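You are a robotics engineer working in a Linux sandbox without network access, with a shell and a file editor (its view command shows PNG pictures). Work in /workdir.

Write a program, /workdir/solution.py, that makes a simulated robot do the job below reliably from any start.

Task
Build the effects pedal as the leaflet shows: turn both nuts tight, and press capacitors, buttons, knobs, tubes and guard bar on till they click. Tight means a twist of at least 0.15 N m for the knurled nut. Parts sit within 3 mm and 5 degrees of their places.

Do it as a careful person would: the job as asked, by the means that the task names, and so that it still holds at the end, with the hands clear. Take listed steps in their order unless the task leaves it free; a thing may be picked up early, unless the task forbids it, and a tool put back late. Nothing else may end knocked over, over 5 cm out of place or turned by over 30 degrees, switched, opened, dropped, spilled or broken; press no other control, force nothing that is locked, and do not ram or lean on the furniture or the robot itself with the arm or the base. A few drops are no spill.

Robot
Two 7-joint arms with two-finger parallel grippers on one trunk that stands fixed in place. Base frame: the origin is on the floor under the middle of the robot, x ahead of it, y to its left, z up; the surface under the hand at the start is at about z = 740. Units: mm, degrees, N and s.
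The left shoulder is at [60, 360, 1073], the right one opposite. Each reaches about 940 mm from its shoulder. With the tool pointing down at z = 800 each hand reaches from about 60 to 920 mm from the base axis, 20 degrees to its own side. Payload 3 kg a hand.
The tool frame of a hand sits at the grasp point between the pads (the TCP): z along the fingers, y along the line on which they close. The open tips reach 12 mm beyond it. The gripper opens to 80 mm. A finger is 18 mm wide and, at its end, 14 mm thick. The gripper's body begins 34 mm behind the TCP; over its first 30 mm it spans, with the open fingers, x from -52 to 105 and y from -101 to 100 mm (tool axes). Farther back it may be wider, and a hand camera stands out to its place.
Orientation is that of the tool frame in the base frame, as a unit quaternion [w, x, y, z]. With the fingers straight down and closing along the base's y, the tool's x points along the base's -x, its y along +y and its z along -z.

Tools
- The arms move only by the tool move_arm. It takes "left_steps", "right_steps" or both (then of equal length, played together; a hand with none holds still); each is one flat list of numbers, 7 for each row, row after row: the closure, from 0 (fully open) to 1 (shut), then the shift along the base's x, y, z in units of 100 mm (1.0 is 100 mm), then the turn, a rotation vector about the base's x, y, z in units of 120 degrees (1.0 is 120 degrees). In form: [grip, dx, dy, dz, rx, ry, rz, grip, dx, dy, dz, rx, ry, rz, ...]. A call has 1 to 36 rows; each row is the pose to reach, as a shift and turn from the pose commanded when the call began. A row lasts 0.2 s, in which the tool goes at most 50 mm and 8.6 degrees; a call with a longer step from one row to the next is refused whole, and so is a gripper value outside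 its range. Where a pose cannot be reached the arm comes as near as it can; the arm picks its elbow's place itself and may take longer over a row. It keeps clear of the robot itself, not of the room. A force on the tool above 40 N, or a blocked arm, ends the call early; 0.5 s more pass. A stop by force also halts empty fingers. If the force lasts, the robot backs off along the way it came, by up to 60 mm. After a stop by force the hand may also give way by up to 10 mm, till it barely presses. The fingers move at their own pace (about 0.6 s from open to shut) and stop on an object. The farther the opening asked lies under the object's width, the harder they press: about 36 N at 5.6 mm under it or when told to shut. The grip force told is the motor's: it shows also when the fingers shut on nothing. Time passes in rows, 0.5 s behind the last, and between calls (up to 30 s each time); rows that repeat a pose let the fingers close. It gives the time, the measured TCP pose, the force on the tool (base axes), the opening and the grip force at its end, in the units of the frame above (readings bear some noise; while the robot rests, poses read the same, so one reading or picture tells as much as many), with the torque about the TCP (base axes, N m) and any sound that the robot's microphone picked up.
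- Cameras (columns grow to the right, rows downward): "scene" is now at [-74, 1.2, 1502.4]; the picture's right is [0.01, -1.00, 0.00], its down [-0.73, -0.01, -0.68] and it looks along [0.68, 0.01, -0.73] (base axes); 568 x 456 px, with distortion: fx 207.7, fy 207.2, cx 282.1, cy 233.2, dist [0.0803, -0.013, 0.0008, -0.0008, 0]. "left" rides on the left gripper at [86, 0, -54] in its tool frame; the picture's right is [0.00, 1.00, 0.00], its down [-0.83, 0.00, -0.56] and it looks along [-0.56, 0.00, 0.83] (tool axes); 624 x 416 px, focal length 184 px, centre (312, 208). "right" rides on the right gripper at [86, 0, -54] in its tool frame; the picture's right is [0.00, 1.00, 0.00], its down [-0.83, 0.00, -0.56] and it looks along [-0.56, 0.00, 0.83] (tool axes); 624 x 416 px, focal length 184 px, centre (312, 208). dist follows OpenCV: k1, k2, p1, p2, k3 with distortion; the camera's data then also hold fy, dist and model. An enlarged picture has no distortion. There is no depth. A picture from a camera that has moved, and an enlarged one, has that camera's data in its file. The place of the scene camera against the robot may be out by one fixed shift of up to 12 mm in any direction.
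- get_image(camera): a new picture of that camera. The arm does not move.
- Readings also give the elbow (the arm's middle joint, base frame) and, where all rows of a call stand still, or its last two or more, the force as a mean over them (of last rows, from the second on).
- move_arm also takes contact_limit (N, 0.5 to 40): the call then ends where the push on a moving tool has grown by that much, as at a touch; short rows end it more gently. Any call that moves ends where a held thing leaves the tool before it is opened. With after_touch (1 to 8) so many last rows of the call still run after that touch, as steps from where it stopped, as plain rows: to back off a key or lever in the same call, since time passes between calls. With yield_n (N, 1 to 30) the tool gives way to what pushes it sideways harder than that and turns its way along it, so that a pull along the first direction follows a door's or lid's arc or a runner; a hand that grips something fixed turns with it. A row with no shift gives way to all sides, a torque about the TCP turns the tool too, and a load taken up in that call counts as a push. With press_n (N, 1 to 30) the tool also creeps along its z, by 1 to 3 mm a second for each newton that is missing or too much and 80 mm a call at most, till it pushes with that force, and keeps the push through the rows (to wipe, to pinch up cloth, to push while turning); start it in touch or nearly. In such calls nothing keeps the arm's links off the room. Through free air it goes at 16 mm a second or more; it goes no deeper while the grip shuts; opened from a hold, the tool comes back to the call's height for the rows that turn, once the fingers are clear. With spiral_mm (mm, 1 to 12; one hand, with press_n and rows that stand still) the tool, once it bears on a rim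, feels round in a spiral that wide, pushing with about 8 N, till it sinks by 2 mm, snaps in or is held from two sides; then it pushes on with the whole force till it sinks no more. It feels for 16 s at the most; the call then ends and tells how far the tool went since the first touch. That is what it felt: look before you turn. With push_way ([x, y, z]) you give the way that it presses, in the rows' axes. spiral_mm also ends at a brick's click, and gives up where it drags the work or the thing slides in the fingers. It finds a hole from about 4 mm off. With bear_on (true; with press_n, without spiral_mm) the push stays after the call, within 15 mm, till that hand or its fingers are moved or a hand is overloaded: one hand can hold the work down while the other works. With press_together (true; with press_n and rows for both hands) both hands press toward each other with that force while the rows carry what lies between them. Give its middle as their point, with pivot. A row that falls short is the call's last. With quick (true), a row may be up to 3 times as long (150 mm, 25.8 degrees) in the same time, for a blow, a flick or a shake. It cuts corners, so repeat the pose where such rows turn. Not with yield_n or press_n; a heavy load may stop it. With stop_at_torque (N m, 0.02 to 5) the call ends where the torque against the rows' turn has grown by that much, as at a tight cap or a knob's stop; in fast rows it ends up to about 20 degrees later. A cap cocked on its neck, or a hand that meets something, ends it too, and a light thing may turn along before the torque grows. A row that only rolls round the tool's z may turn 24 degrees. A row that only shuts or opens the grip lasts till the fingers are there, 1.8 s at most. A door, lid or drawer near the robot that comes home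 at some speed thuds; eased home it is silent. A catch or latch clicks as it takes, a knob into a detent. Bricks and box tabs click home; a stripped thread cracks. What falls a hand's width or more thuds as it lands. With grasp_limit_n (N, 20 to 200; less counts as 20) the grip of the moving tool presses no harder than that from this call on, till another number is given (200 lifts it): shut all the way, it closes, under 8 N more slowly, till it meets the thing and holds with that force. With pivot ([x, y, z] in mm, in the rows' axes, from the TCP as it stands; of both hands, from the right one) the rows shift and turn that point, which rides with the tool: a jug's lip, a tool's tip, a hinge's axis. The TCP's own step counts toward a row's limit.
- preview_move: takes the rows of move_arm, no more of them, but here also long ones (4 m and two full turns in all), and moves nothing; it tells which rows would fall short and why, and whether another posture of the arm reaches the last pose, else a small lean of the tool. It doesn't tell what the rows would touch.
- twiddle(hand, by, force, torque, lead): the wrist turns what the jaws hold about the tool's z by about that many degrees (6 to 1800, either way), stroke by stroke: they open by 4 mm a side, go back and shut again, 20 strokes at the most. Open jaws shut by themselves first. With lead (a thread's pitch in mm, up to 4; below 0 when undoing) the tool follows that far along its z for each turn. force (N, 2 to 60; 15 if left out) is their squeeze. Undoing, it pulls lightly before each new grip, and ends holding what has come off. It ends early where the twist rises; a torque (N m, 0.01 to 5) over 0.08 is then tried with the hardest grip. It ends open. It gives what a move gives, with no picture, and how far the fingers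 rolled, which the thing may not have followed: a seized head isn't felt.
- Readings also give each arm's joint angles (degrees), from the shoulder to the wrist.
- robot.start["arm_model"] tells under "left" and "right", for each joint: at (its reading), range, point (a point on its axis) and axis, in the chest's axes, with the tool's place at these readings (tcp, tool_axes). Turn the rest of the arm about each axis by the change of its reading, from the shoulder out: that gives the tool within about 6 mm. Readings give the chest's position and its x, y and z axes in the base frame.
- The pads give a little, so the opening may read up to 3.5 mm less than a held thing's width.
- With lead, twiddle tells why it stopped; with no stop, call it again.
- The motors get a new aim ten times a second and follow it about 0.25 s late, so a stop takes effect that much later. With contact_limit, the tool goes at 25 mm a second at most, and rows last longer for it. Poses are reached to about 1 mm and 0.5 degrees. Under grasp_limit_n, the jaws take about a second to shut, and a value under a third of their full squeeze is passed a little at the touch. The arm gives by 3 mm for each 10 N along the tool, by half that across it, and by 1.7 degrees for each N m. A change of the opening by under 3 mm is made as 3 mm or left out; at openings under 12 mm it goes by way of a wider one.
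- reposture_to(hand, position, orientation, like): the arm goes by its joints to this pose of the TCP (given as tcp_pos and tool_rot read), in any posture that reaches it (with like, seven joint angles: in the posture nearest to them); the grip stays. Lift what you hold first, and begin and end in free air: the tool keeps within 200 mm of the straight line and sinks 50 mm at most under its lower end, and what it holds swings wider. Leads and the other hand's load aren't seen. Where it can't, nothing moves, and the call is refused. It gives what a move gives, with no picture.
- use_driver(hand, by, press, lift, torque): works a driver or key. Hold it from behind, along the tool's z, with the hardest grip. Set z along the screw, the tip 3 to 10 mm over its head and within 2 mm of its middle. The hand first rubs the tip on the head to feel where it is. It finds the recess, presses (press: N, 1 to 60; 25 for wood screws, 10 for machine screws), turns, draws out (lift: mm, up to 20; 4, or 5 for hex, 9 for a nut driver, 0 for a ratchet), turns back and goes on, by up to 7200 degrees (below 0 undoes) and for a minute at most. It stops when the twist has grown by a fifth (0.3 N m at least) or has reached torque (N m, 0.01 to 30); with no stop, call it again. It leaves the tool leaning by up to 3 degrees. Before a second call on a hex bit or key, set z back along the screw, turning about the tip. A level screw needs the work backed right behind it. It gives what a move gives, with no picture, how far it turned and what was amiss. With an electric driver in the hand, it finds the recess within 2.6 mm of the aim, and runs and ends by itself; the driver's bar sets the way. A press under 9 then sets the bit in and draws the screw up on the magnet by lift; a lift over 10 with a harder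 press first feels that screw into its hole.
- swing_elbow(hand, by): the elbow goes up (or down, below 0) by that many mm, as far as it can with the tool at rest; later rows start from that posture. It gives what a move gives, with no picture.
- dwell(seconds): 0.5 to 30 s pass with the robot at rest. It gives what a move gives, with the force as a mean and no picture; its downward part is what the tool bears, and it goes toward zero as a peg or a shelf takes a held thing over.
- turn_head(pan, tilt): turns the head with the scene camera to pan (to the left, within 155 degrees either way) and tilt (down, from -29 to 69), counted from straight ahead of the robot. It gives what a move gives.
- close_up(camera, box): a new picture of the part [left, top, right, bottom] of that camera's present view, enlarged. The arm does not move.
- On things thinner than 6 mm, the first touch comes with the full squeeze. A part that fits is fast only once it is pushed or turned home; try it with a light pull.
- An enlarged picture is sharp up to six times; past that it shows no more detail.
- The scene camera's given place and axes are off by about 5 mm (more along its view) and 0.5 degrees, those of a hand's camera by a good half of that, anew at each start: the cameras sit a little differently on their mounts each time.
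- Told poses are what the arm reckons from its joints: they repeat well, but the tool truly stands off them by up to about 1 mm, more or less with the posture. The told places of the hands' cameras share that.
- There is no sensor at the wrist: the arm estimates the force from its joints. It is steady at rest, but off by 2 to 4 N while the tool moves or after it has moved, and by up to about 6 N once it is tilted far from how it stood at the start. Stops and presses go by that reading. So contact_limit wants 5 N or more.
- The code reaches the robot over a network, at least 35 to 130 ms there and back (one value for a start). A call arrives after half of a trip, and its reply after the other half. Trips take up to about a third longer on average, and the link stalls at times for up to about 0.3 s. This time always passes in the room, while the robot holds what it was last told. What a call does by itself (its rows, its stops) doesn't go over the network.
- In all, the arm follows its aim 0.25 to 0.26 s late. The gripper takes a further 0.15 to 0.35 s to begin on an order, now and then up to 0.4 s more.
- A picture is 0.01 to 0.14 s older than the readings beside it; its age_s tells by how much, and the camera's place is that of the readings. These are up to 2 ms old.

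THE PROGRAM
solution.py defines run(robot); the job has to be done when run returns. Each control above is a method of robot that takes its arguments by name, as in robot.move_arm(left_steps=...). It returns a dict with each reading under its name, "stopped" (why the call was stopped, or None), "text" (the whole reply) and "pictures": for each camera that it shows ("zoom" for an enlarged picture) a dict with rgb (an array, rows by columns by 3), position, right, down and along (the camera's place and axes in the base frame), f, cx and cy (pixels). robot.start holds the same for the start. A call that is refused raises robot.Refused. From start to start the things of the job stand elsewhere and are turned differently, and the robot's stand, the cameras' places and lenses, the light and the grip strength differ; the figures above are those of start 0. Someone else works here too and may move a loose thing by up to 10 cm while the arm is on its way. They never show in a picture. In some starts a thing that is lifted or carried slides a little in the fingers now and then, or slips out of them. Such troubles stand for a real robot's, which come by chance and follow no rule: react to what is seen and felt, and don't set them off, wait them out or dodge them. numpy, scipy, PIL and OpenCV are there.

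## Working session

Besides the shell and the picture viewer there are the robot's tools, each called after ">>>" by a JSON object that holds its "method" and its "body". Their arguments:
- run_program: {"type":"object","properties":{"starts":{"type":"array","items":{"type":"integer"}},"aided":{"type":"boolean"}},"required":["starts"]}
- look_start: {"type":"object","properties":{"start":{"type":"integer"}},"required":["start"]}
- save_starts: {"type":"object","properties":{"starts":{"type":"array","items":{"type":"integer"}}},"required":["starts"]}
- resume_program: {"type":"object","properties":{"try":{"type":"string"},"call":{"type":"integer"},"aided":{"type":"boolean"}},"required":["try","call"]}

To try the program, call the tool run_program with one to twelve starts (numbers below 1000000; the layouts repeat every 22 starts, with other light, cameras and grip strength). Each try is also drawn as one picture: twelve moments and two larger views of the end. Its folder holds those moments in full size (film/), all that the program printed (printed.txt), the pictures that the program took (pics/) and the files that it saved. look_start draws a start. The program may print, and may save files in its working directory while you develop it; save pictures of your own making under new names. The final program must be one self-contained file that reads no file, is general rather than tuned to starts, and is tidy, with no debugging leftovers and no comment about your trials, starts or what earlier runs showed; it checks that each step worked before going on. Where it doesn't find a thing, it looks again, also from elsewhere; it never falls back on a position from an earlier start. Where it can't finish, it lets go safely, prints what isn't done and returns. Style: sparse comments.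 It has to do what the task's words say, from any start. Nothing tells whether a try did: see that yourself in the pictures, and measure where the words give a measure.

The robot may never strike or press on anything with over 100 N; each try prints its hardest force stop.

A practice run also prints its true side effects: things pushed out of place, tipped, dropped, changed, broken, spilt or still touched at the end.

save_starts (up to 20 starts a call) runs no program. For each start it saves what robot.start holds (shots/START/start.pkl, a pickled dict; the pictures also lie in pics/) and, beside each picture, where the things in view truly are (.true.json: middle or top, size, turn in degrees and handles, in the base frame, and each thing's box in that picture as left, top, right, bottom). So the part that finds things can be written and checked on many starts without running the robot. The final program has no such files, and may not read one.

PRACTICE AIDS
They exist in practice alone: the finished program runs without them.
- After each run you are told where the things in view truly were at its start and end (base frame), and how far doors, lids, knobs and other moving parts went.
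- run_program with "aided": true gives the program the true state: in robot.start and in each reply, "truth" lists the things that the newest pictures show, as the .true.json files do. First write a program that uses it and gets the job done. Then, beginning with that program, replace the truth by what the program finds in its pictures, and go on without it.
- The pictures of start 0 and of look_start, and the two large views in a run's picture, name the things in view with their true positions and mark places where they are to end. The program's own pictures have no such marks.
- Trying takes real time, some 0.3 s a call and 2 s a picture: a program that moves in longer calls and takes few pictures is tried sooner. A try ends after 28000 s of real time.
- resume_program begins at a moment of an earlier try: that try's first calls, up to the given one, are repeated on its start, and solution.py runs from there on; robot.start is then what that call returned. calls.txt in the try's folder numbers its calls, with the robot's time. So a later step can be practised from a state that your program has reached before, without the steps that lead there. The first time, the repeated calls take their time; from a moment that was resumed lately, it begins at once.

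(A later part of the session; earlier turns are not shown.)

```bash
cd /workdir && wc -l src/*.py && cat src/30_arms.py
```

```text
    31 src/05_dev.py
   167 src/10_geometry.py
   262 src/20_edges.py
   238 src/30_arms.py
   197 src/35_parts.py
   377 src/40_sight.py
   321 src/50_plans.py
   120 src/60_moves.py
   262 src/65_watch.py
   482 src/70_job.py
  2457 total


# ---------------------------------------------------------------- the arms

DOWN = np.diag([-1.0, 1.0, -1.0])
TIP, PAD, FINGER = 12.1, 8.75, 14.1
EYE = vec(85.7, 0, -53.8)


class Trouble(Exception):
    """Something went otherwise than planned."""


class Lost(Trouble):
    """Things are no longer where they were seen."""


class Stuck(Exception):
    """The job can't be finished."""


def downward(yaw):
    return turn(Z, yaw) @ DOWN


def hand_solids(width):
    steps = ((0, FINGER, -6.4, TIP), (8, 20, -15, -6.4), (9, 26, -34, -15))
    fingers = [Box((-PAD, PAD), (s * (width / 2 + a), s * (width / 2 + b)), (lo, hi))
               for s in (-1, 1) for a, b, lo, hi in steps]
    return fingers + [Box((-12, 12), (-101, 101), (-50, -34)), Box((-20, 20), (-101, 101), (-110, -50))]


def wrist_solids():
    return [Box((-52, 0), (-18, 18), (-90, -42)), Box((70, 106), (-13, 13), (-88, -44)), Post(48, (-135, -110)),
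            Post(88, (-260, -135))]


@cache
def finger_points(width):
    levels = ((TIP, 4.5, 0, FINGER), (10.8, 7.4, 0, FINGER), (7.5, PAD, 0, FINGER), (3, PAD, 0, FINGER),
              (-2, PAD, 0, FINGER), (-7, PAD, 0, 15), (-14, 10, 12, 20), (-22, 11, 10, 26), (-29, 11, 10, 26))
    return vec(*[(u * x, s * (width / 2 + y), z) for z, x, a, b in levels for s in (-1, 1)
                 for u in (-1, -0.35, 0.35, 1) for y in np.linspace(a, b, 4)])


def body_points():
    levels = ((11, -34, 88), (14, -46, 100), (16, -56, 101), (18, -66, 101), (20, -78, 101), (22, -89, 101), (23, -100, 101))
    P = [(s * x, y, z) for x, z, end in levels for s in (-1, 1) for y in np.linspace(-end, end, 19)]
    P += [(0, y, -34) for y in np.linspace(-88, 88, 19)] + [(0, s * end, z) for _, z, end in levels for s in (-1, 1)]
    P += list(grid((-28, -40, -52), (-18, -6, 6, 18), (-42, -58, -74, -90)))
    P += [(x, y, z) for x, z in ((88, -44), (79, -51), (70, -58), (97, -58), (84, -66), (106, -72), (60, -72), (48, -77), (36, -82))
          for y in (-13, 0, 13)]
    P += [r * heading(a) + z * Z for r, z in ((48, -110), (88, -135), (60, -200)) for a in range(0, 360, 15)]
    return vec(*P)


BODY = body_points()


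class Arm:
    def __init__(self, rig, name):
        self.rig, self.robot, self.name = rig, rig.robot, name
        self.side = 1 if name == "left" else -1
        start = self.robot.start
        chest = Pose(start["chest position"], np.array(start["chest axes"]).T)
        self.shoulder = chest @ start["arm_model"][name]["point"][0]
        self.lens = start["pictures"][name]
        axes = Rotation.from_matrix(vec(*(self.lens[key] for key in ("right", "down", "along"))).T)
        self.mount = Mount(self.pose.inv @ Pose(self.lens["position"], axes.as_matrix()))
        self.opening, self.squeeze, self.parked = 80.0, 200, False
        self.load = self.grasp = self.in_hand = self.origin = None
        self.failures = []

    def reading(self, key):
        return self.rig.state[f"{self.name}_{key}"]

    @property
    def pose(self):
        w, x, y, z = self.reading("tool_rot")
        return Pose(self.reading("tcp_pos"), Rotation.from_quat([x, y, z, w]).as_matrix())

    @property
    def width(self):
        return float(self.reading("width"))

    @property
    def force(self):
        return np.array(self.reading("contact_force"), float)

    @property
    def wound(self):
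        """How far the last joint is from the middle of its range, counted like a yaw."""
        return self.side * (self.reading("joint angles")[6] + 45)

    def azimuth(self, p):
        return bearing(p - self.shoulder)

    def wrist(self, pose):
        """The tool's lean, its yaw, and how far that yaw is from the middle of the last joint's range."""
        tilt, azimuth = swing(-Z, pose.axis), self.azimuth(pose.p - 207 * pose.axis)
        lean, bias = rotvec(tilt), 0.2 * self.wound
        middle = azimuth - 45 * self.side - 0.9 * lean @ heading(azimuth)
        off = wrap(bearing(-(tilt.T @ pose.R)[:, 0]) - middle - bias) + bias
        return lean, middle + off, off

    def slack(self, pose):
        """How much further the arm could stretch, in mm."""
        d = pose.p - 207 * pose.axis - self.shoulder
        along = d @ pose.axis
        return 719 - np.hypot(along, norm(d - along * pose.axis) - 88)

    def strain(self, pose):
        """How awkward the pose is for the arm; infinite if it is out of reach."""
        if pose.axis[2] > -0.5 or not 4 < (slack := self.slack(pose)) < 500:
            return np.inf
        twist, across = abs(self.wrist(pose)[2]), -self.side * pose.p[1]
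        if twist > 142 or across > 320:
            return np.inf
        return float(3 * ramp(slack, 35, 0) + 3 * ramp(slack, 450, 500) + twist / 150 + 3 * ramp(twist, 110, 142)
                     + 6 * ramp(across, 60, 320) + 3 * (1 + pose.axis[2]))

    def dread(self, pose):
        """A cost for each time that the arm has failed at much the same pose."""
        return 5 * sum(norm(gap[:3]) < 15 and norm(gap[3:]) < 14 for gap in map(pose.gap, self.failures))

    def between(self, a, b, shares):
        (lean0, yaw0, _), (lean1, yaw1, _) = self.wrist(a), self.wrist(b)
        return [Pose(a.p + s * (b.p - a.p), spin(lean0 + s * (lean1 - lean0)) @ downward(yaw0 + s * (yaw1 - yaw0)))
                for s in shares]

    def leg(self, a, b, step):
        (lean0, yaw0, _), (lean1, yaw1, _) = self.wrist(a), self.wrist(b)
        n = max(norm(b.p - a.p) / step, (norm(lean1 - lean0) + 1.1 * abs(yaw1 - yaw0)) / 8)
        pace = np.ones(int(np.ceil(n + 1e-6)))
        if n > 2 and step > 10:
            pace = np.r_[0.5, pace[1:], 0.5]
        return self.between(a, b, np.cumsum(pace) / pace.sum())

    def rows(self, poses):
        start = self.pose
        return [float(v) for pose in poses for v in (1 - self.opening / 80, *(start.gap(pose) / np.repeat([100, 120], 3)))]

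    def play(self, poses, **options):
        self.parked = False
        reply = self.rig.call("move_arm", **{self.name + "_steps": self.rows(poses)}, **options)
        for arm in self.rig.arms:
            if arm.load and (arm.width < 0.7 * arm.grasp.least or arm is self and "left the tool" in reply["text"]):
                name, arm.load = arm.load.kind.name, None
                raise Lost(f"the {name} slipped out of the {arm.name} hand")
        return reply

    def path(self, goals, step):
        stops = [self.pose, *goals]
        return [pose for a, b in zip(stops, goals) for pose in self.leg(a, b, step)]

    def move(self, *goals, step=45, **options):
        """Goes through the goals; tells whether it got to the last one unstopped."""
        path = self.path(goals, step)
        while path:
            n = 1
            while n < min(35, len(path)) and norm(self.pose.gap(path[n])[3:]) < 160:
                n += 1
            rows, path = path[:n], path[n:]
            reply = self.play(rows + rows[-1:], **options)
            miss = self.pose.gap(rows[-1])
            if reply["stopped"] or norm(miss[:3]) > 4 or norm(miss[3:]) > 1.5:
                return False
        return True

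    def approach(self, goal, way=-Z, stages=(5, 2, 0)):
        """Nears a goal along one way in stages, each of which works off what the joints' friction has left."""
        for short in stages:
            self.move(goal.shifted(-short * way), step=20)

    @property
    def twisted(self):
        return abs(self.reading("joint angles")[2]) > 70

    def untwist(self):
        """Brings the elbow back up over the line from the shoulder to the hand."""
        like = [-self.side * self.azimuth(self.pose.p), 5, 0, 130, 0, 50, 0]
        try:
            self.rig.call("reposture_to", hand=self.name, position=list(self.reading("tcp_pos")),
                          orientation=list(self.reading("tool_rot")), like=like)
        except Trouble as refusal:
            log('refused', refusal)  #DEV
            self.rig.call("swing_elbow", hand=self.name, by=150)

    def roll(self, p, off):
        """Turns the tool, upright at a point, to a place in the last joint's range; gives how far it turned."""
        _, yaw, before = self.wrist(self.pose)
        self.move(Pose(p, downward(yaw - before + off)))
        return self.wrist(self.pose)[2] - before

    def push(self, force, rows=4, **options):
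        return self.play([self.pose] * rows, press_n=force, push_way=[0, 0, -1], **options)

    def grip(self, opening, squeeze=200):
        self.opening = float(np.clip(opening, 0, 80))
        options = {"grasp_limit_n": squeeze} if squeeze != self.squeeze else {}
        self.squeeze = squeeze
        self.play([self.pose] * 3, **options)
        return self.width

    def look(self, points, margin=0.0):
        """An enlarged picture that takes in the points."""
        height, width = self.lens["rgb"].shape[:2]
        v = (self.pose @ self.mount.pose).inv @ np.reshape(points, (-1, 3))
        depth = np.maximum(v[:, 2:], 30)
        uv = vec(self.lens["cx"], self.lens["cy"]) + self.lens["f"] * v[:, :2] / depth
        pad = self.lens["f"] * margin / depth * np.linalg.norm(v, axis=1, keepdims=True) / depth
        lo, hi, full = (uv - pad).min(0), (uv + pad).max(0), vec(width, height)
        size = full * np.clip(((hi - lo) / full).max(), 1 / 6, 1)
        corner = np.clip((lo + hi - size) / 2, 0, full - size)
        reply = self.rig.call("close_up", camera=self.name, box=[int(round(v)) for v in (*corner, *(corner + size))])
        blinds = [(arm.pose, hand_solids(arm.width)) for arm in self.rig.arms]
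        picture = Picture(reply["pictures"]["zoom"], self.mount, self.pose, blinds)
        note_picture(picture, self)  #DEV
        return picture


class Rig:
    def __init__(self, robot):
        self.robot, self.state, self.heard = robot, dict(robot.start), ""
        self.arms = self.left, self.right = Arm(self, "left"), Arm(self, "right")

    def other(self, arm):
        return self.right if arm is self.left else self.left

    def call(self, tool, **arguments):
        try:
            reply = getattr(self.robot, tool)(**arguments)
        except self.robot.Refused as refusal:
            raise Trouble(f"{tool} was refused: {refusal}") from refusal
        self.state.update(reply)
        self.heard += reply["text"]
        note_call(tool, arguments, reply)  #DEV
        return reply
```

```bash
cd /workdir && cat src/70_job.py
```

```text
# ---------------------------------------------------------------- handling parts


class Handler(Watcher):
    """Picks parts up, passes them from hand to hand and puts them down."""

    def lower(self, arm, goal, way):
        """Goes gently along a way to the goal; gives how far short of it a touch stopped the hand."""
        arm.move(goal, step=3, contact_limit=7)
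        return float((goal.p - arm.pose.p) @ way)

    def take(self, arm, thing, grasp):
        opening = arm.opening
        width = arm.grip(0)
        if not grasp.least < width < grasp.width + 3:
            if width < 3:
                self.bench.mistakes.append((thing.kind, thing.pose.p))
            arm.grip(opening)
            raise Lost(f"the fingers shut at {width:.0f} mm on the {thing.kind.name}")
        arm.load, arm.grasp, arm.in_hand = thing, grasp, arm.pose.inv @ thing.pose
        arm.in_hand.p[1] -= (arm.in_hand @ grasp.hold.p)[1]

    def let_go(self, arm, gap):
        thing, arm.load = arm.load, None
        thing.pose = arm.pose @ arm.in_hand
        self.bench.things.append(thing)
        arm.grip(arm.grasp.width + (4 if arm.grasp.in_holes else gap))

    def pick(self, thing, reach):
        arm, up = reach.arm, reach.grasp.way_out(reach.tool)
        arm.opening = reach.opening
        self.go(arm, reach.tool.shifted(HOVER * up))
        before, shown = thing.pose, self.landmark(thing)
        hidden_share = self.bench.screened(shown.points, arm.pose @ EYE, [thing, shown])
        there = hidden_share > 0.3 or self.update(thing, [arm.look(shown.points, 10)], 6)
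        if not there or norm(before.gap(thing.pose)[:3]) > 7 or norm(before.gap(thing.pose)[3:]) > 12:
            if thing.setbacks < 2:
                raise Trouble(f"the {thing.kind.name} seems to have moved")
            thing.pose = before
        tool = thing.pose @ before.inv @ reach.tool
        clear = min(HOVER - 5, thing.bounds[1][2] - (tool @ finger_points(0))[:, 2].min() + 4)
        arm.move(tool.shifted(HOVER * up), step=10)
        arm.approach(tool.shifted((10 if reach.grasp.in_holes else clear) * up), -up)
        short = self.lower(arm, tool, -up)
        log('pick', thing.kind.name, arm.name, 'short', short, arm.pose.gap(tool))  #DEV
        if short > 3:
            arm.failures.append(reach.tool)
            raise Trouble(f"the fingers met something beside the {thing.kind.name}")
        self.take(arm, thing, reach.grasp)
        self.bench.things.remove(thing)
        arm.origin, up = arm.pose @ arm.in_hand, up if shown is thing else Z
        arm.move(arm.pose.shifted(10 * up), step=5)
        arm.move(tool.shifted(HOVER * up), step=12)

    def put_down(self, arm, pose):
        thing = arm.load
        self.go(arm, pose.shifted(HOVER * Z) @ arm.in_hand.inv)
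        self.sight_load(arm)
        tool = pose @ arm.in_hand.inv
        arm.approach(tool.shifted(12 * Z))
        self.lower(arm, tool.shifted(-0.8 * Z), -Z)
        self.let_go(arm, 8)
        if arm.grasp.tipped is not None and pose is not arm.origin:
            thing.pose = at_rest(thing.kind, thing.pose, self.bench)
        thing.inspected = False
        arm.move(arm.pose.shifted(HOVER * arm.grasp.way_out(arm.pose)), step=12)

    def set_aside(self, arm, onward=None):
        """Puts the load down on a free spot, or else back where it came from."""
        spot = putting(self.bench, arm, arm.grasp, arm.load, onward)
        if not spot and not arm.origin:
            raise Trouble(f"there is no place for the {arm.load.kind.name}")
        if not spot and arm.load.kind is BAR:
            arm.origin = min(alike(BAR, arm.origin), key=lambda pose: arm.strain(pose @ arm.in_hand.inv))
        self.put_down(arm, spot.pose if spot else arm.origin)

    def carry(self, thing, onward=None, bench=None):
        """Moves a part to a better place, if there is a way to; tells whether there was."""
        reach = fetching(self.bench, self.arms, thing)
        spot = reach and putting(bench or self.bench, reach.arm, reach.grasp, thing, None if upset(thing) else onward)
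        log('CARRY', thing.kind.name, reach and (reach.arm.name, round(float(reach.cost), 1), reach.opening, round(angle(reach.tool.axis, -Z))), 'to', spot and spot.pose.p)  #DEV
        if spot:
            self.pick(thing, reach)
            self.put_down(reach.arm, spot.pose)
            thing.carried = True
        return bool(spot)

    def hand_over(self, giver, grasp):
        """The giver holds the part out aslant, beside the pedal, and the other hand takes it by its top."""
        taker, thing = self.rig.other(giver), giver.load
        y = self.base.pose.p[1]
        centre = vec(590, y - 150 * np.sign(y), self.bench.level + 140)
        yaw = 0 if thing.kind is BAR else 90 * giver.side
        wanted = Pose(centre, turn(X, 45 * giver.side) @ downward(yaw)) @ grasp.hold.inv
        self.go(giver, min((wanted @ Pose(R=turn(Z, a)) @ giver.grasp.hold for a in (0, 180)), key=lambda t: t.axis[2]))
        self.sight_load(giver)
        thing.pose = aligned(thing.kind, giver.pose @ giver.in_hand, wanted)
        out, depth = thing.pose.axis, 18 if thing.kind is BAR else thing.kind.half
        taker.opening = grasp.width + 14
        self.travel(taker, (thing.pose @ grasp.hold).shifted((depth + 72) * out))
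        try:
            taker.move((thing.pose @ grasp.hold).shifted((depth + 22) * out), step=15)
            picture = taker.look(thing.points, 8)
            fit = Fit(thing.kind.untoned, thing.pose, [picture], (1.5, 1.5, 1.5, 1, 1, 1), (3, 2, 1.2, 0.8, 0.5))
            log('handover', picture.id, fit.quality, fit.seen, thing.pose.gap(fit.pose), true_of(thing.kind.name, fit.pose.p))  #DEV
            if fit.quality > 0.35:
                thing.pose = aligned(thing.kind, fit.pose, thing.pose)
            tool = thing.pose @ grasp.hold
            taker.approach(tool.shifted((depth + 3) * out), -out)
            self.lower(taker, tool, -out)
            taker.move(tool)
            self.take(taker, thing, grasp)
        except Trouble:
            taker.move(taker.pose.shifted(70 * out), step=15)
            raise
        giver.load = None
        taker.origin = next((stood(stand) for stand in self.bench.of(STAND) if thing.kind is BAR), None)
        giver.grip(giver.grasp.width + 14)
        giver.move(giver.pose.shifted(-70 * giver.pose.axis), step=20)
        self.park(giver)
        return taker

    def free_hands(self):
        """Lifts the hands clear, and puts down what they hold."""
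        for arm in self.arms:
            if room(self.bench, arm.pose, arm.width) < 10:
                way = arm.grasp.way_out(arm.pose) if arm.grasp else rise(arm.pose)
                arm.move(arm.pose.shifted(HOVER * way), step=10)
        for arm in self.arms:
            if arm.load:
                self.set_aside(arm)


# ---------------------------------------------------------------- fitting parts

TORQUE = 0.3
RUN_DOWN = 2050


class Fitter(Handler):
    """Takes a held part into its seat and makes it fast."""

    def planner(self, thing):
        seats = [self.place(seat) for seat in self.seats if seat.kind is thing.kind and not seat.thing]
        return Planner(self.bench, self.arms, thing, seats)

    @property
    def clicked(self):
        return "snap" in self.rig.heard or "click" in self.rig.heard

    def peek(self, arm, tool, target):
        """A pose near the tool's from which the camera looks down past the load onto the target."""
        back = -unit(tool.R[:, 0] * vec(1, 1, 0))
        P, options = target + grid((-30, 0, 30), (-30, 0, 30), [0]), []
        for shift, height in grid((0, 30, 60, 90, 120, 150), (30, 60, 90, 130)):
            pose = tool.shifted(shift * back + height * Z)
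            eye = pose @ EYE
            load = pose @ arm.in_hand
            cost = (arm.strain(pose) + angle(eye - target, Z) / 10 + norm(pose.p - tool.p) / 50
                    + 10 * hidden(load.inv @ P, load.inv @ eye, arm.load.kind.solids, -3).mean()
                    + 10 * np.mean((P - eye) @ back < -0.15 * (eye[2] - target[2])))
            options.append((cost + 20 * ramp(self.leeway(arm, pose), 12, 4), pose))
        return min(options, key=lambda option: option[0])[1]

    def line_up(self, arm):
        """Brings the load just over a seat; gives that seat and how the part is turned in it."""
        kind = arm.load.kind
        reach = self.planner(arm.load).seating(arm, arm.grasp)
        if not reach:
            raise Trouble(f"the {arm.name} hand can't bring the {kind.name} to its place")
        seat = min((s for s in self.seats if s.kind is kind and not s.thing), key=lambda s: norm(self.place(s).p - reach.pose.p))
        attitude = self.place(seat).inv @ reach.pose

        def over():
            return (self.place(seat) @ attitude).shifted((seat.entry + 12) * Z) @ arm.in_hand.inv

        self.go(arm, self.peek(arm, over(), self.place(seat).p))
        pictures = [self.look_at_pedal(arm)]
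        if not self.sight_pedal(pictures):
            raise Lost("the pedal is not where it was")
        self.sight_load(arm)
        self.travel(arm, over())
        self.sight_load(arm)
        if kind is not COVER:
            pictures.append(self.look_at_pedal(arm))
            if not self.sight_pedal(pictures, 0):
                raise Lost("the pedal is not where it was")
        host = self.member(seat.host)
        fit = self.sight_member(host, pictures, (0.5, 0.5, 0.05, 0.02, 0.02, 0.3))
        if fit.quality > 0.5:
            host.pose = fit.pose
        return seat, attitude

    def enter(self, arm, seat, tool):
        """Lowers the load into its seat. Where it lands on a rim, lifts it and tries the likeliest place that is left."""
        places, height = level_shifts(4, 0.25), seat.entry + 1.5
        odds = np.exp(-(places ** 2).sum(1) / (2 * 1.3 ** 2))
        catch = ramp(np.linalg.norm(places[:, None] - places, axis=2), 1.0, 0.4)
        for _ in range(14):
            aim = tool.shifted(places[(catch @ odds).argmax()])
            arm.approach(aim.shifted(height * Z))
            self.rig.heard = ""
            self.lower(arm, aim.shifted(-3 * Z), -Z)
            miss = arm.pose.p - tool.p
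            log('lower', seat.kind.name, miss, self.clicked, 'aim', (aim.p - tool.p)[:2])  #DEV
            if self.clicked or miss[2] < seat.play:
                return miss[2] > -2.7 or self.clicked
            odds *= 1 - 0.9 * catch[np.linalg.norm((places - miss)[:, :2], axis=1).argmin()]
            height = min(miss[2], seat.entry) + 1.5
            arm.move(arm.pose.shifted(4 * Z), step=4)
        return False

    def insert(self, arm, seat, tool):
        """Takes the load into its seat, and presses it home if it is to click; tells whether it went in."""
        if not self.enter(arm, seat, tool):
            return False
        for force in (12, 20, 30):
            if seat.snaps and not self.clicked and arm.pose.p[2] > tool.p[2] - 3:
                arm.push(force)
                log('pressed', force, arm.pose.p - tool.p, self.clicked)  #DEV
        return self.clicked or arm.pose.p[2] > tool.p[2] - 4

    def seat_load(self, arm):
        """Brings the load into a seat and lets go of it; gives that seat."""
        thing = arm.load
        for _ in range(2):
            seat, attitude = self.line_up(arm)
            try:
                inserted = self.insert(arm, seat, self.place(seat) @ attitude @ arm.in_hand.inv)
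            except Lost as slip:
                thing.pose = (self.place(seat) @ attitude).shifted(0.6 * seat.entry * Z)
                self.bench.things.append(thing)
                raise Trouble(str(slip)) from slip
            if inserted:
                self.let_go(arm, 10 if thing.kind is NUT else 4.4)
                thing.pose, thing.fixed, seat.thing = self.place(seat) @ attitude, True, thing
                return seat
            log('RETRY')  #DEV
            arm.move(arm.pose.shifted((seat.entry + 10) * Z), step=6)
        raise Trouble(f"the {thing.kind.name} does not go into its place")

    def run_down(self, arm, p):
        """Spins the nut under the hand most of the way down its thread, with a light grip."""
        opening, left = arm.opening, RUN_DOWN
        while left > 30:
            arm.roll(p + 1.8 * Z, 130)
            arm.grip(0, squeeze=20)
            stroke = -arm.roll(p + 1.1 * Z, max(-130, 130 - left))
            log('nut stroke', stroke, arm.width, arm.pose.p - p, arm.force)  #DEV
            arm.grip(opening)
            left -= max(stroke, 60)

    def tighten(self, arm, p):
        """Turns the nut under the hand till the twist reaches the torque; tells whether it did."""
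        for _ in range(6):
            arm.move(Pose((*arm.pose.p[:2], p[2] + 1.5), arm.pose.R), step=3)
            reply = self.rig.call("twiddle", hand=arm.name, by=480, lead=1, torque=TORQUE)
            log('nut above', (arm.pose.p - p), arm.width)  #DEV
            arm.opening = arm.width
            if "torque asked" in reply["text"]:
                return True
        return False

    def press_home(self, arm, tool):
        """Presses a part that stands in its seat with the shut fingertips; tells whether it clicked."""
        self.rig.heard = ""
        self.lower(arm, tool.shifted(-5 * Z), -Z)
        for force in (20, 30):
            if not self.clicked:
                arm.push(force)
        log('PRESS HOME', arm.pose.p - tool.p, self.clicked)  #DEV
        return self.clicked

    def shown_at(self, thing, arm, sides):
        """The pose in which pictures show a part that has just been let go, or None if it is not about its seat."""
        pictures = [self.look_at_pedal(arm)]
        for aside in (0, *sides):
            if aside:
                side = bearing(pictures[0].camera.p - thing.pose.p) + aside
                pictures.append(self.view(self.outline, 190, 4, [side], self.pedal))
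            if self.sight_pedal(pictures):
                fit = self.sight_member(thing, pictures, (0.7, 0.7, 4, 2, 2, 2))
                if fit.quality > 0.45:
                    return fit.pose
        return None

    def check(self, arm, seat, fast):
        """Lifts the hand off a part, and judges it by its looks and by whether it felt fast."""
        thing = seat.thing
        arm.move(arm.pose.shifted((HOVER + 20) * arm.grasp.way_out(arm.pose)), step=12)
        DEV['tag'] = 'done'  #DEV
        clicked = seat.snaps and fast
        shown = self.shown_at(thing, arm, () if clicked else (70, -70))
        off = shown and thing.pose.gap(shown)
        there = shown and norm(off[:3]) < 2.5 and norm(off[3:]) < 3
        seat.done = clicked or there and (fast or seat.snaps and seat.tries > 0 and off[2] < 1)
        seat.tries += 1
        log('DONE' if seat.done else 'NOT DONE', thing.kind.name, true_of(thing.kind.name, thing.pose.p), 't', DEV['t'])  #DEV
        if seat.done and not seat.snaps and thing.kind is not NUT:
            thing.pose = shown
        started = shown and norm(off[:2]) < 2.5 and norm(off[3:]) < 6 and (seat.snaps and seat.tries < 2 or thing.kind is NUT)
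        if not seat.done and not started:
            thing.pose, thing.fixed, seat.thing, seat.tries = shown or thing.pose, False, None, 0
            raise Trouble(f"the {thing.kind.name} does not sit in its place")

    def mount(self, arm):
        seat = self.seat_load(arm)
        fast = self.clicked or not seat.snaps
        if seat.kind is NUT:
            p = vec(*arm.pose.p[:2], (seat.thing.pose @ arm.grasp.hold).p[2])
            self.run_down(arm, p)
            fast = self.tighten(arm, p)
        self.check(arm, seat, fast)

    def finish(self, seat):
        """Goes back to a part that is in its seat but not yet fast."""
        thing = seat.thing
        grasps = seating_grasps(NUT)[:1] if seat.kind is NUT else pressing_grasps(seat.kind)
        reach = best_reach(self.bench, [(arm, grasp, grasp.cost) for arm in self.arms for grasp in grasps],
                           alike(seat.kind, thing.pose), own=thing)
        if not reach:
            raise Trouble(f"no hand gets at the {seat.kind.name}")
        arm, hold = reach.arm, thing.pose.inv @ reach.tool
        arm.grasp, arm.opening = reach.grasp, reach.opening
        self.go(arm, reach.tool.shifted(HOVER * Z))
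        if not self.sight_pedal([self.look_at_pedal(arm)]):
            raise Lost("the pedal is not where it was")
        tool = thing.pose @ hold
        arm.approach(tool.shifted((seat.entry + 3) * Z))
        if seat.kind is NUT:
            fast = self.lower(arm, tool.shifted(1.5 * Z), -Z) < 3 and self.tighten(arm, tool.p)
        else:
            fast = self.press_home(arm, tool)
        self.check(arm, seat, fast)


# ---------------------------------------------------------------- the job


class Job(Fitter):
    """Works through the leaflet, and gets over what comes between."""

    def __init__(self, robot):
        super().__init__(robot)
        self.current, self.misses = None, Counter()

    def loose(self, kind):
        return [thing for thing in self.bench.of(kind) if not thing.fixed]

    def on_pedal(self, thing):
        return bool((abs(self.base.pose.inv @ thing.pose.p)[:2] < BASE.deck.hi[:2]).all())

    def advance(self, kind):
        """Takes one part of a kind a stage further, if one is left: to its seat, or to where it can be taken for it."""
        seats = [seat for seat in self.seats if seat.kind is kind and not seat.done]
        started = next((seat for seat in seats if seat.thing), None)
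        if started:
            self.finish(started)
        elif seats:
            self.bring(kind)
        return bool(seats)

    def bring(self, kind):
        if not self.loose(kind):
            self.misses[kind] += 1
            raise (Lost if self.misses[kind] < 3 else Stuck)(f"no {kind.name} is to be found")
        thing = self.current = min(self.loose(kind), key=lambda t: t.setbacks - t.score - t.inspected / 2 - 3 * self.on_pedal(t))
        planner = self.planner(thing)
        if not thing.inspected:
            self.inspect(thing)
        reach = planner.pick(thing.pose)
        log('PLAN', kind.name, thing.pose.p, reach and (reach.arm.name, round(float(reach.cost), 1), reach.opening), 't', DEV['t'])  #DEV
        awkward = not reach or reach.cost > AWKWARD and not thing.carried and kind is not BAR
        if awkward and self.carry(thing, planner.pick):
            return
        if not reach:
            return self.make_room(thing)
        arm, lying = reach.arm, planner.lying(thing.pose)
        self.pick(thing, reach)
        if lying:
            arm = self.hand_over(arm, planner.taking(self.rig.other(arm))[0])
        if planner.seating(arm, arm.grasp):
            self.mount(arm)
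        else:
            self.set_aside(arm, planner.pick)

    def make_room(self, thing):
        """Moves away a neighbour that keeps the hands from a part."""
        def gap(other):
            return other.distance(thing.points).min()

        def in_the_way(others):
            return fetching(self.bench.with_things(t for t in self.bench.things if t not in others), self.arms, thing)

        near = sorted((t for t in self.bench.things if t is not thing and not t.fixed and gap(t) < 100), key=gap)
        if near and in_the_way(near):
            other = self.current = next((t for t in near if in_the_way([t])), near[0])
            self.inspect(other)
            if self.carry(other):
                return
        raise Trouble(f"there is no way to take the {thing.kind.name}")

    def grown(self, thing):
        """The bench with the pedal as it will be when it is the part's turn, and a little nearer to the part."""
        things = [t for t in self.bench.things if t not in self.pedal and (t.fixed or t.kind.round or t.kind is BAR)]
        hosts = {BASE: self.base.pose.shifted(4 * unit((thing.pose.p - self.base.pose.p) * vec(1, 1, 0)))}
        things.append(Thing(BASE, hosts[BASE]))
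        for seat in self.seats[:max(k for k, s in enumerate(self.seats) if s.kind is thing.kind)]:
            hosts[seat.kind] = hosts[seat.host] @ seat.place
            things.append(Thing(seat.kind, hosts[seat.kind]))
        return self.bench.with_things(things)

    def endangered(self, thing):
        """Whether a small part lies so close to the pedal that the hands couldn't get at it later."""
        if not thing.kind.round or thing.fixed or self.base.distance(thing.points).min() > 100:
            return False
        reach = fetching(self.grown(thing), self.arms, thing)
        return not reach or reach.cost > 12

    def clear_around(self):
        """Moves away one endangered part; tells whether there was one."""
        for thing in [t for t in self.bench.things if not t.cleared and t.setbacks < 2]:
            thing.cleared = not self.endangered(thing)
            if not thing.cleared:
                log('CLEAR', thing.kind.name, thing.pose.p)  #DEV
                self.current = thing
                self.inspect(thing)
                grown = self.grown(thing)
                self.carry(thing, bench=grown.with_things({*grown.things, *self.bench.things}))
                thing.cleared = True
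                return True
        return False

    def persist(self, step, kind, tries):
        """Repeats a step while it finds work. After a trouble frees the hands, and looks round if things have moved."""
        stale = None
        for _ in range(tries):
            self.current = None
            try:
                self.free_hands()
                if stale:
                    self.survey(stale)
                    stale = None
                if not step():
                    return True
            except Trouble as trouble:
                log('TROUBLE', trouble)  #DEV
                if isinstance(trouble, Lost):
                    stale = self.current.kind if self.current else stale or kind
                if self.current:
                    self.current.setbacks, self.current.inspected = self.current.setbacks + 1, False
            except (AttributeError, TypeError, ValueError, IndexError, KeyError, NameError, StopIteration, cv2.error):  #DEV
                log('BUG', __import__('traceback').format_exc())  #DEV
        return False

    def work(self):
        if not self.persist(self.set_up, None, 3):
            raise Stuck("the pedal's base is not to be found")
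        dump_bench(self)  #DEV
        for kind, count in Counter(seat.kind for seat in self.seats).items():
            if kind in (BOARD, COVER):
                self.persist(self.clear_around, kind, 10)
            if not self.persist(lambda: self.advance(kind), kind, 6 + 7 * count):
                raise Stuck(f"the {kind.name} could not be fitted")

    def withdraw(self):
        for arm in self.arms:
            self.park(arm)


def run(robot):
    job = Job(robot)
    DEV['job'] = job  #DEV
    try:
        job.work()
    except Stuck as reason:
        print("Stopped:", reason)
    job.persist(job.withdraw, None, 3)
    missing = [seat.kind.name for seat in job.seats if not seat.done]
    print("Not done: " + ", ".join(missing) if missing else "The pedal is built.")
```

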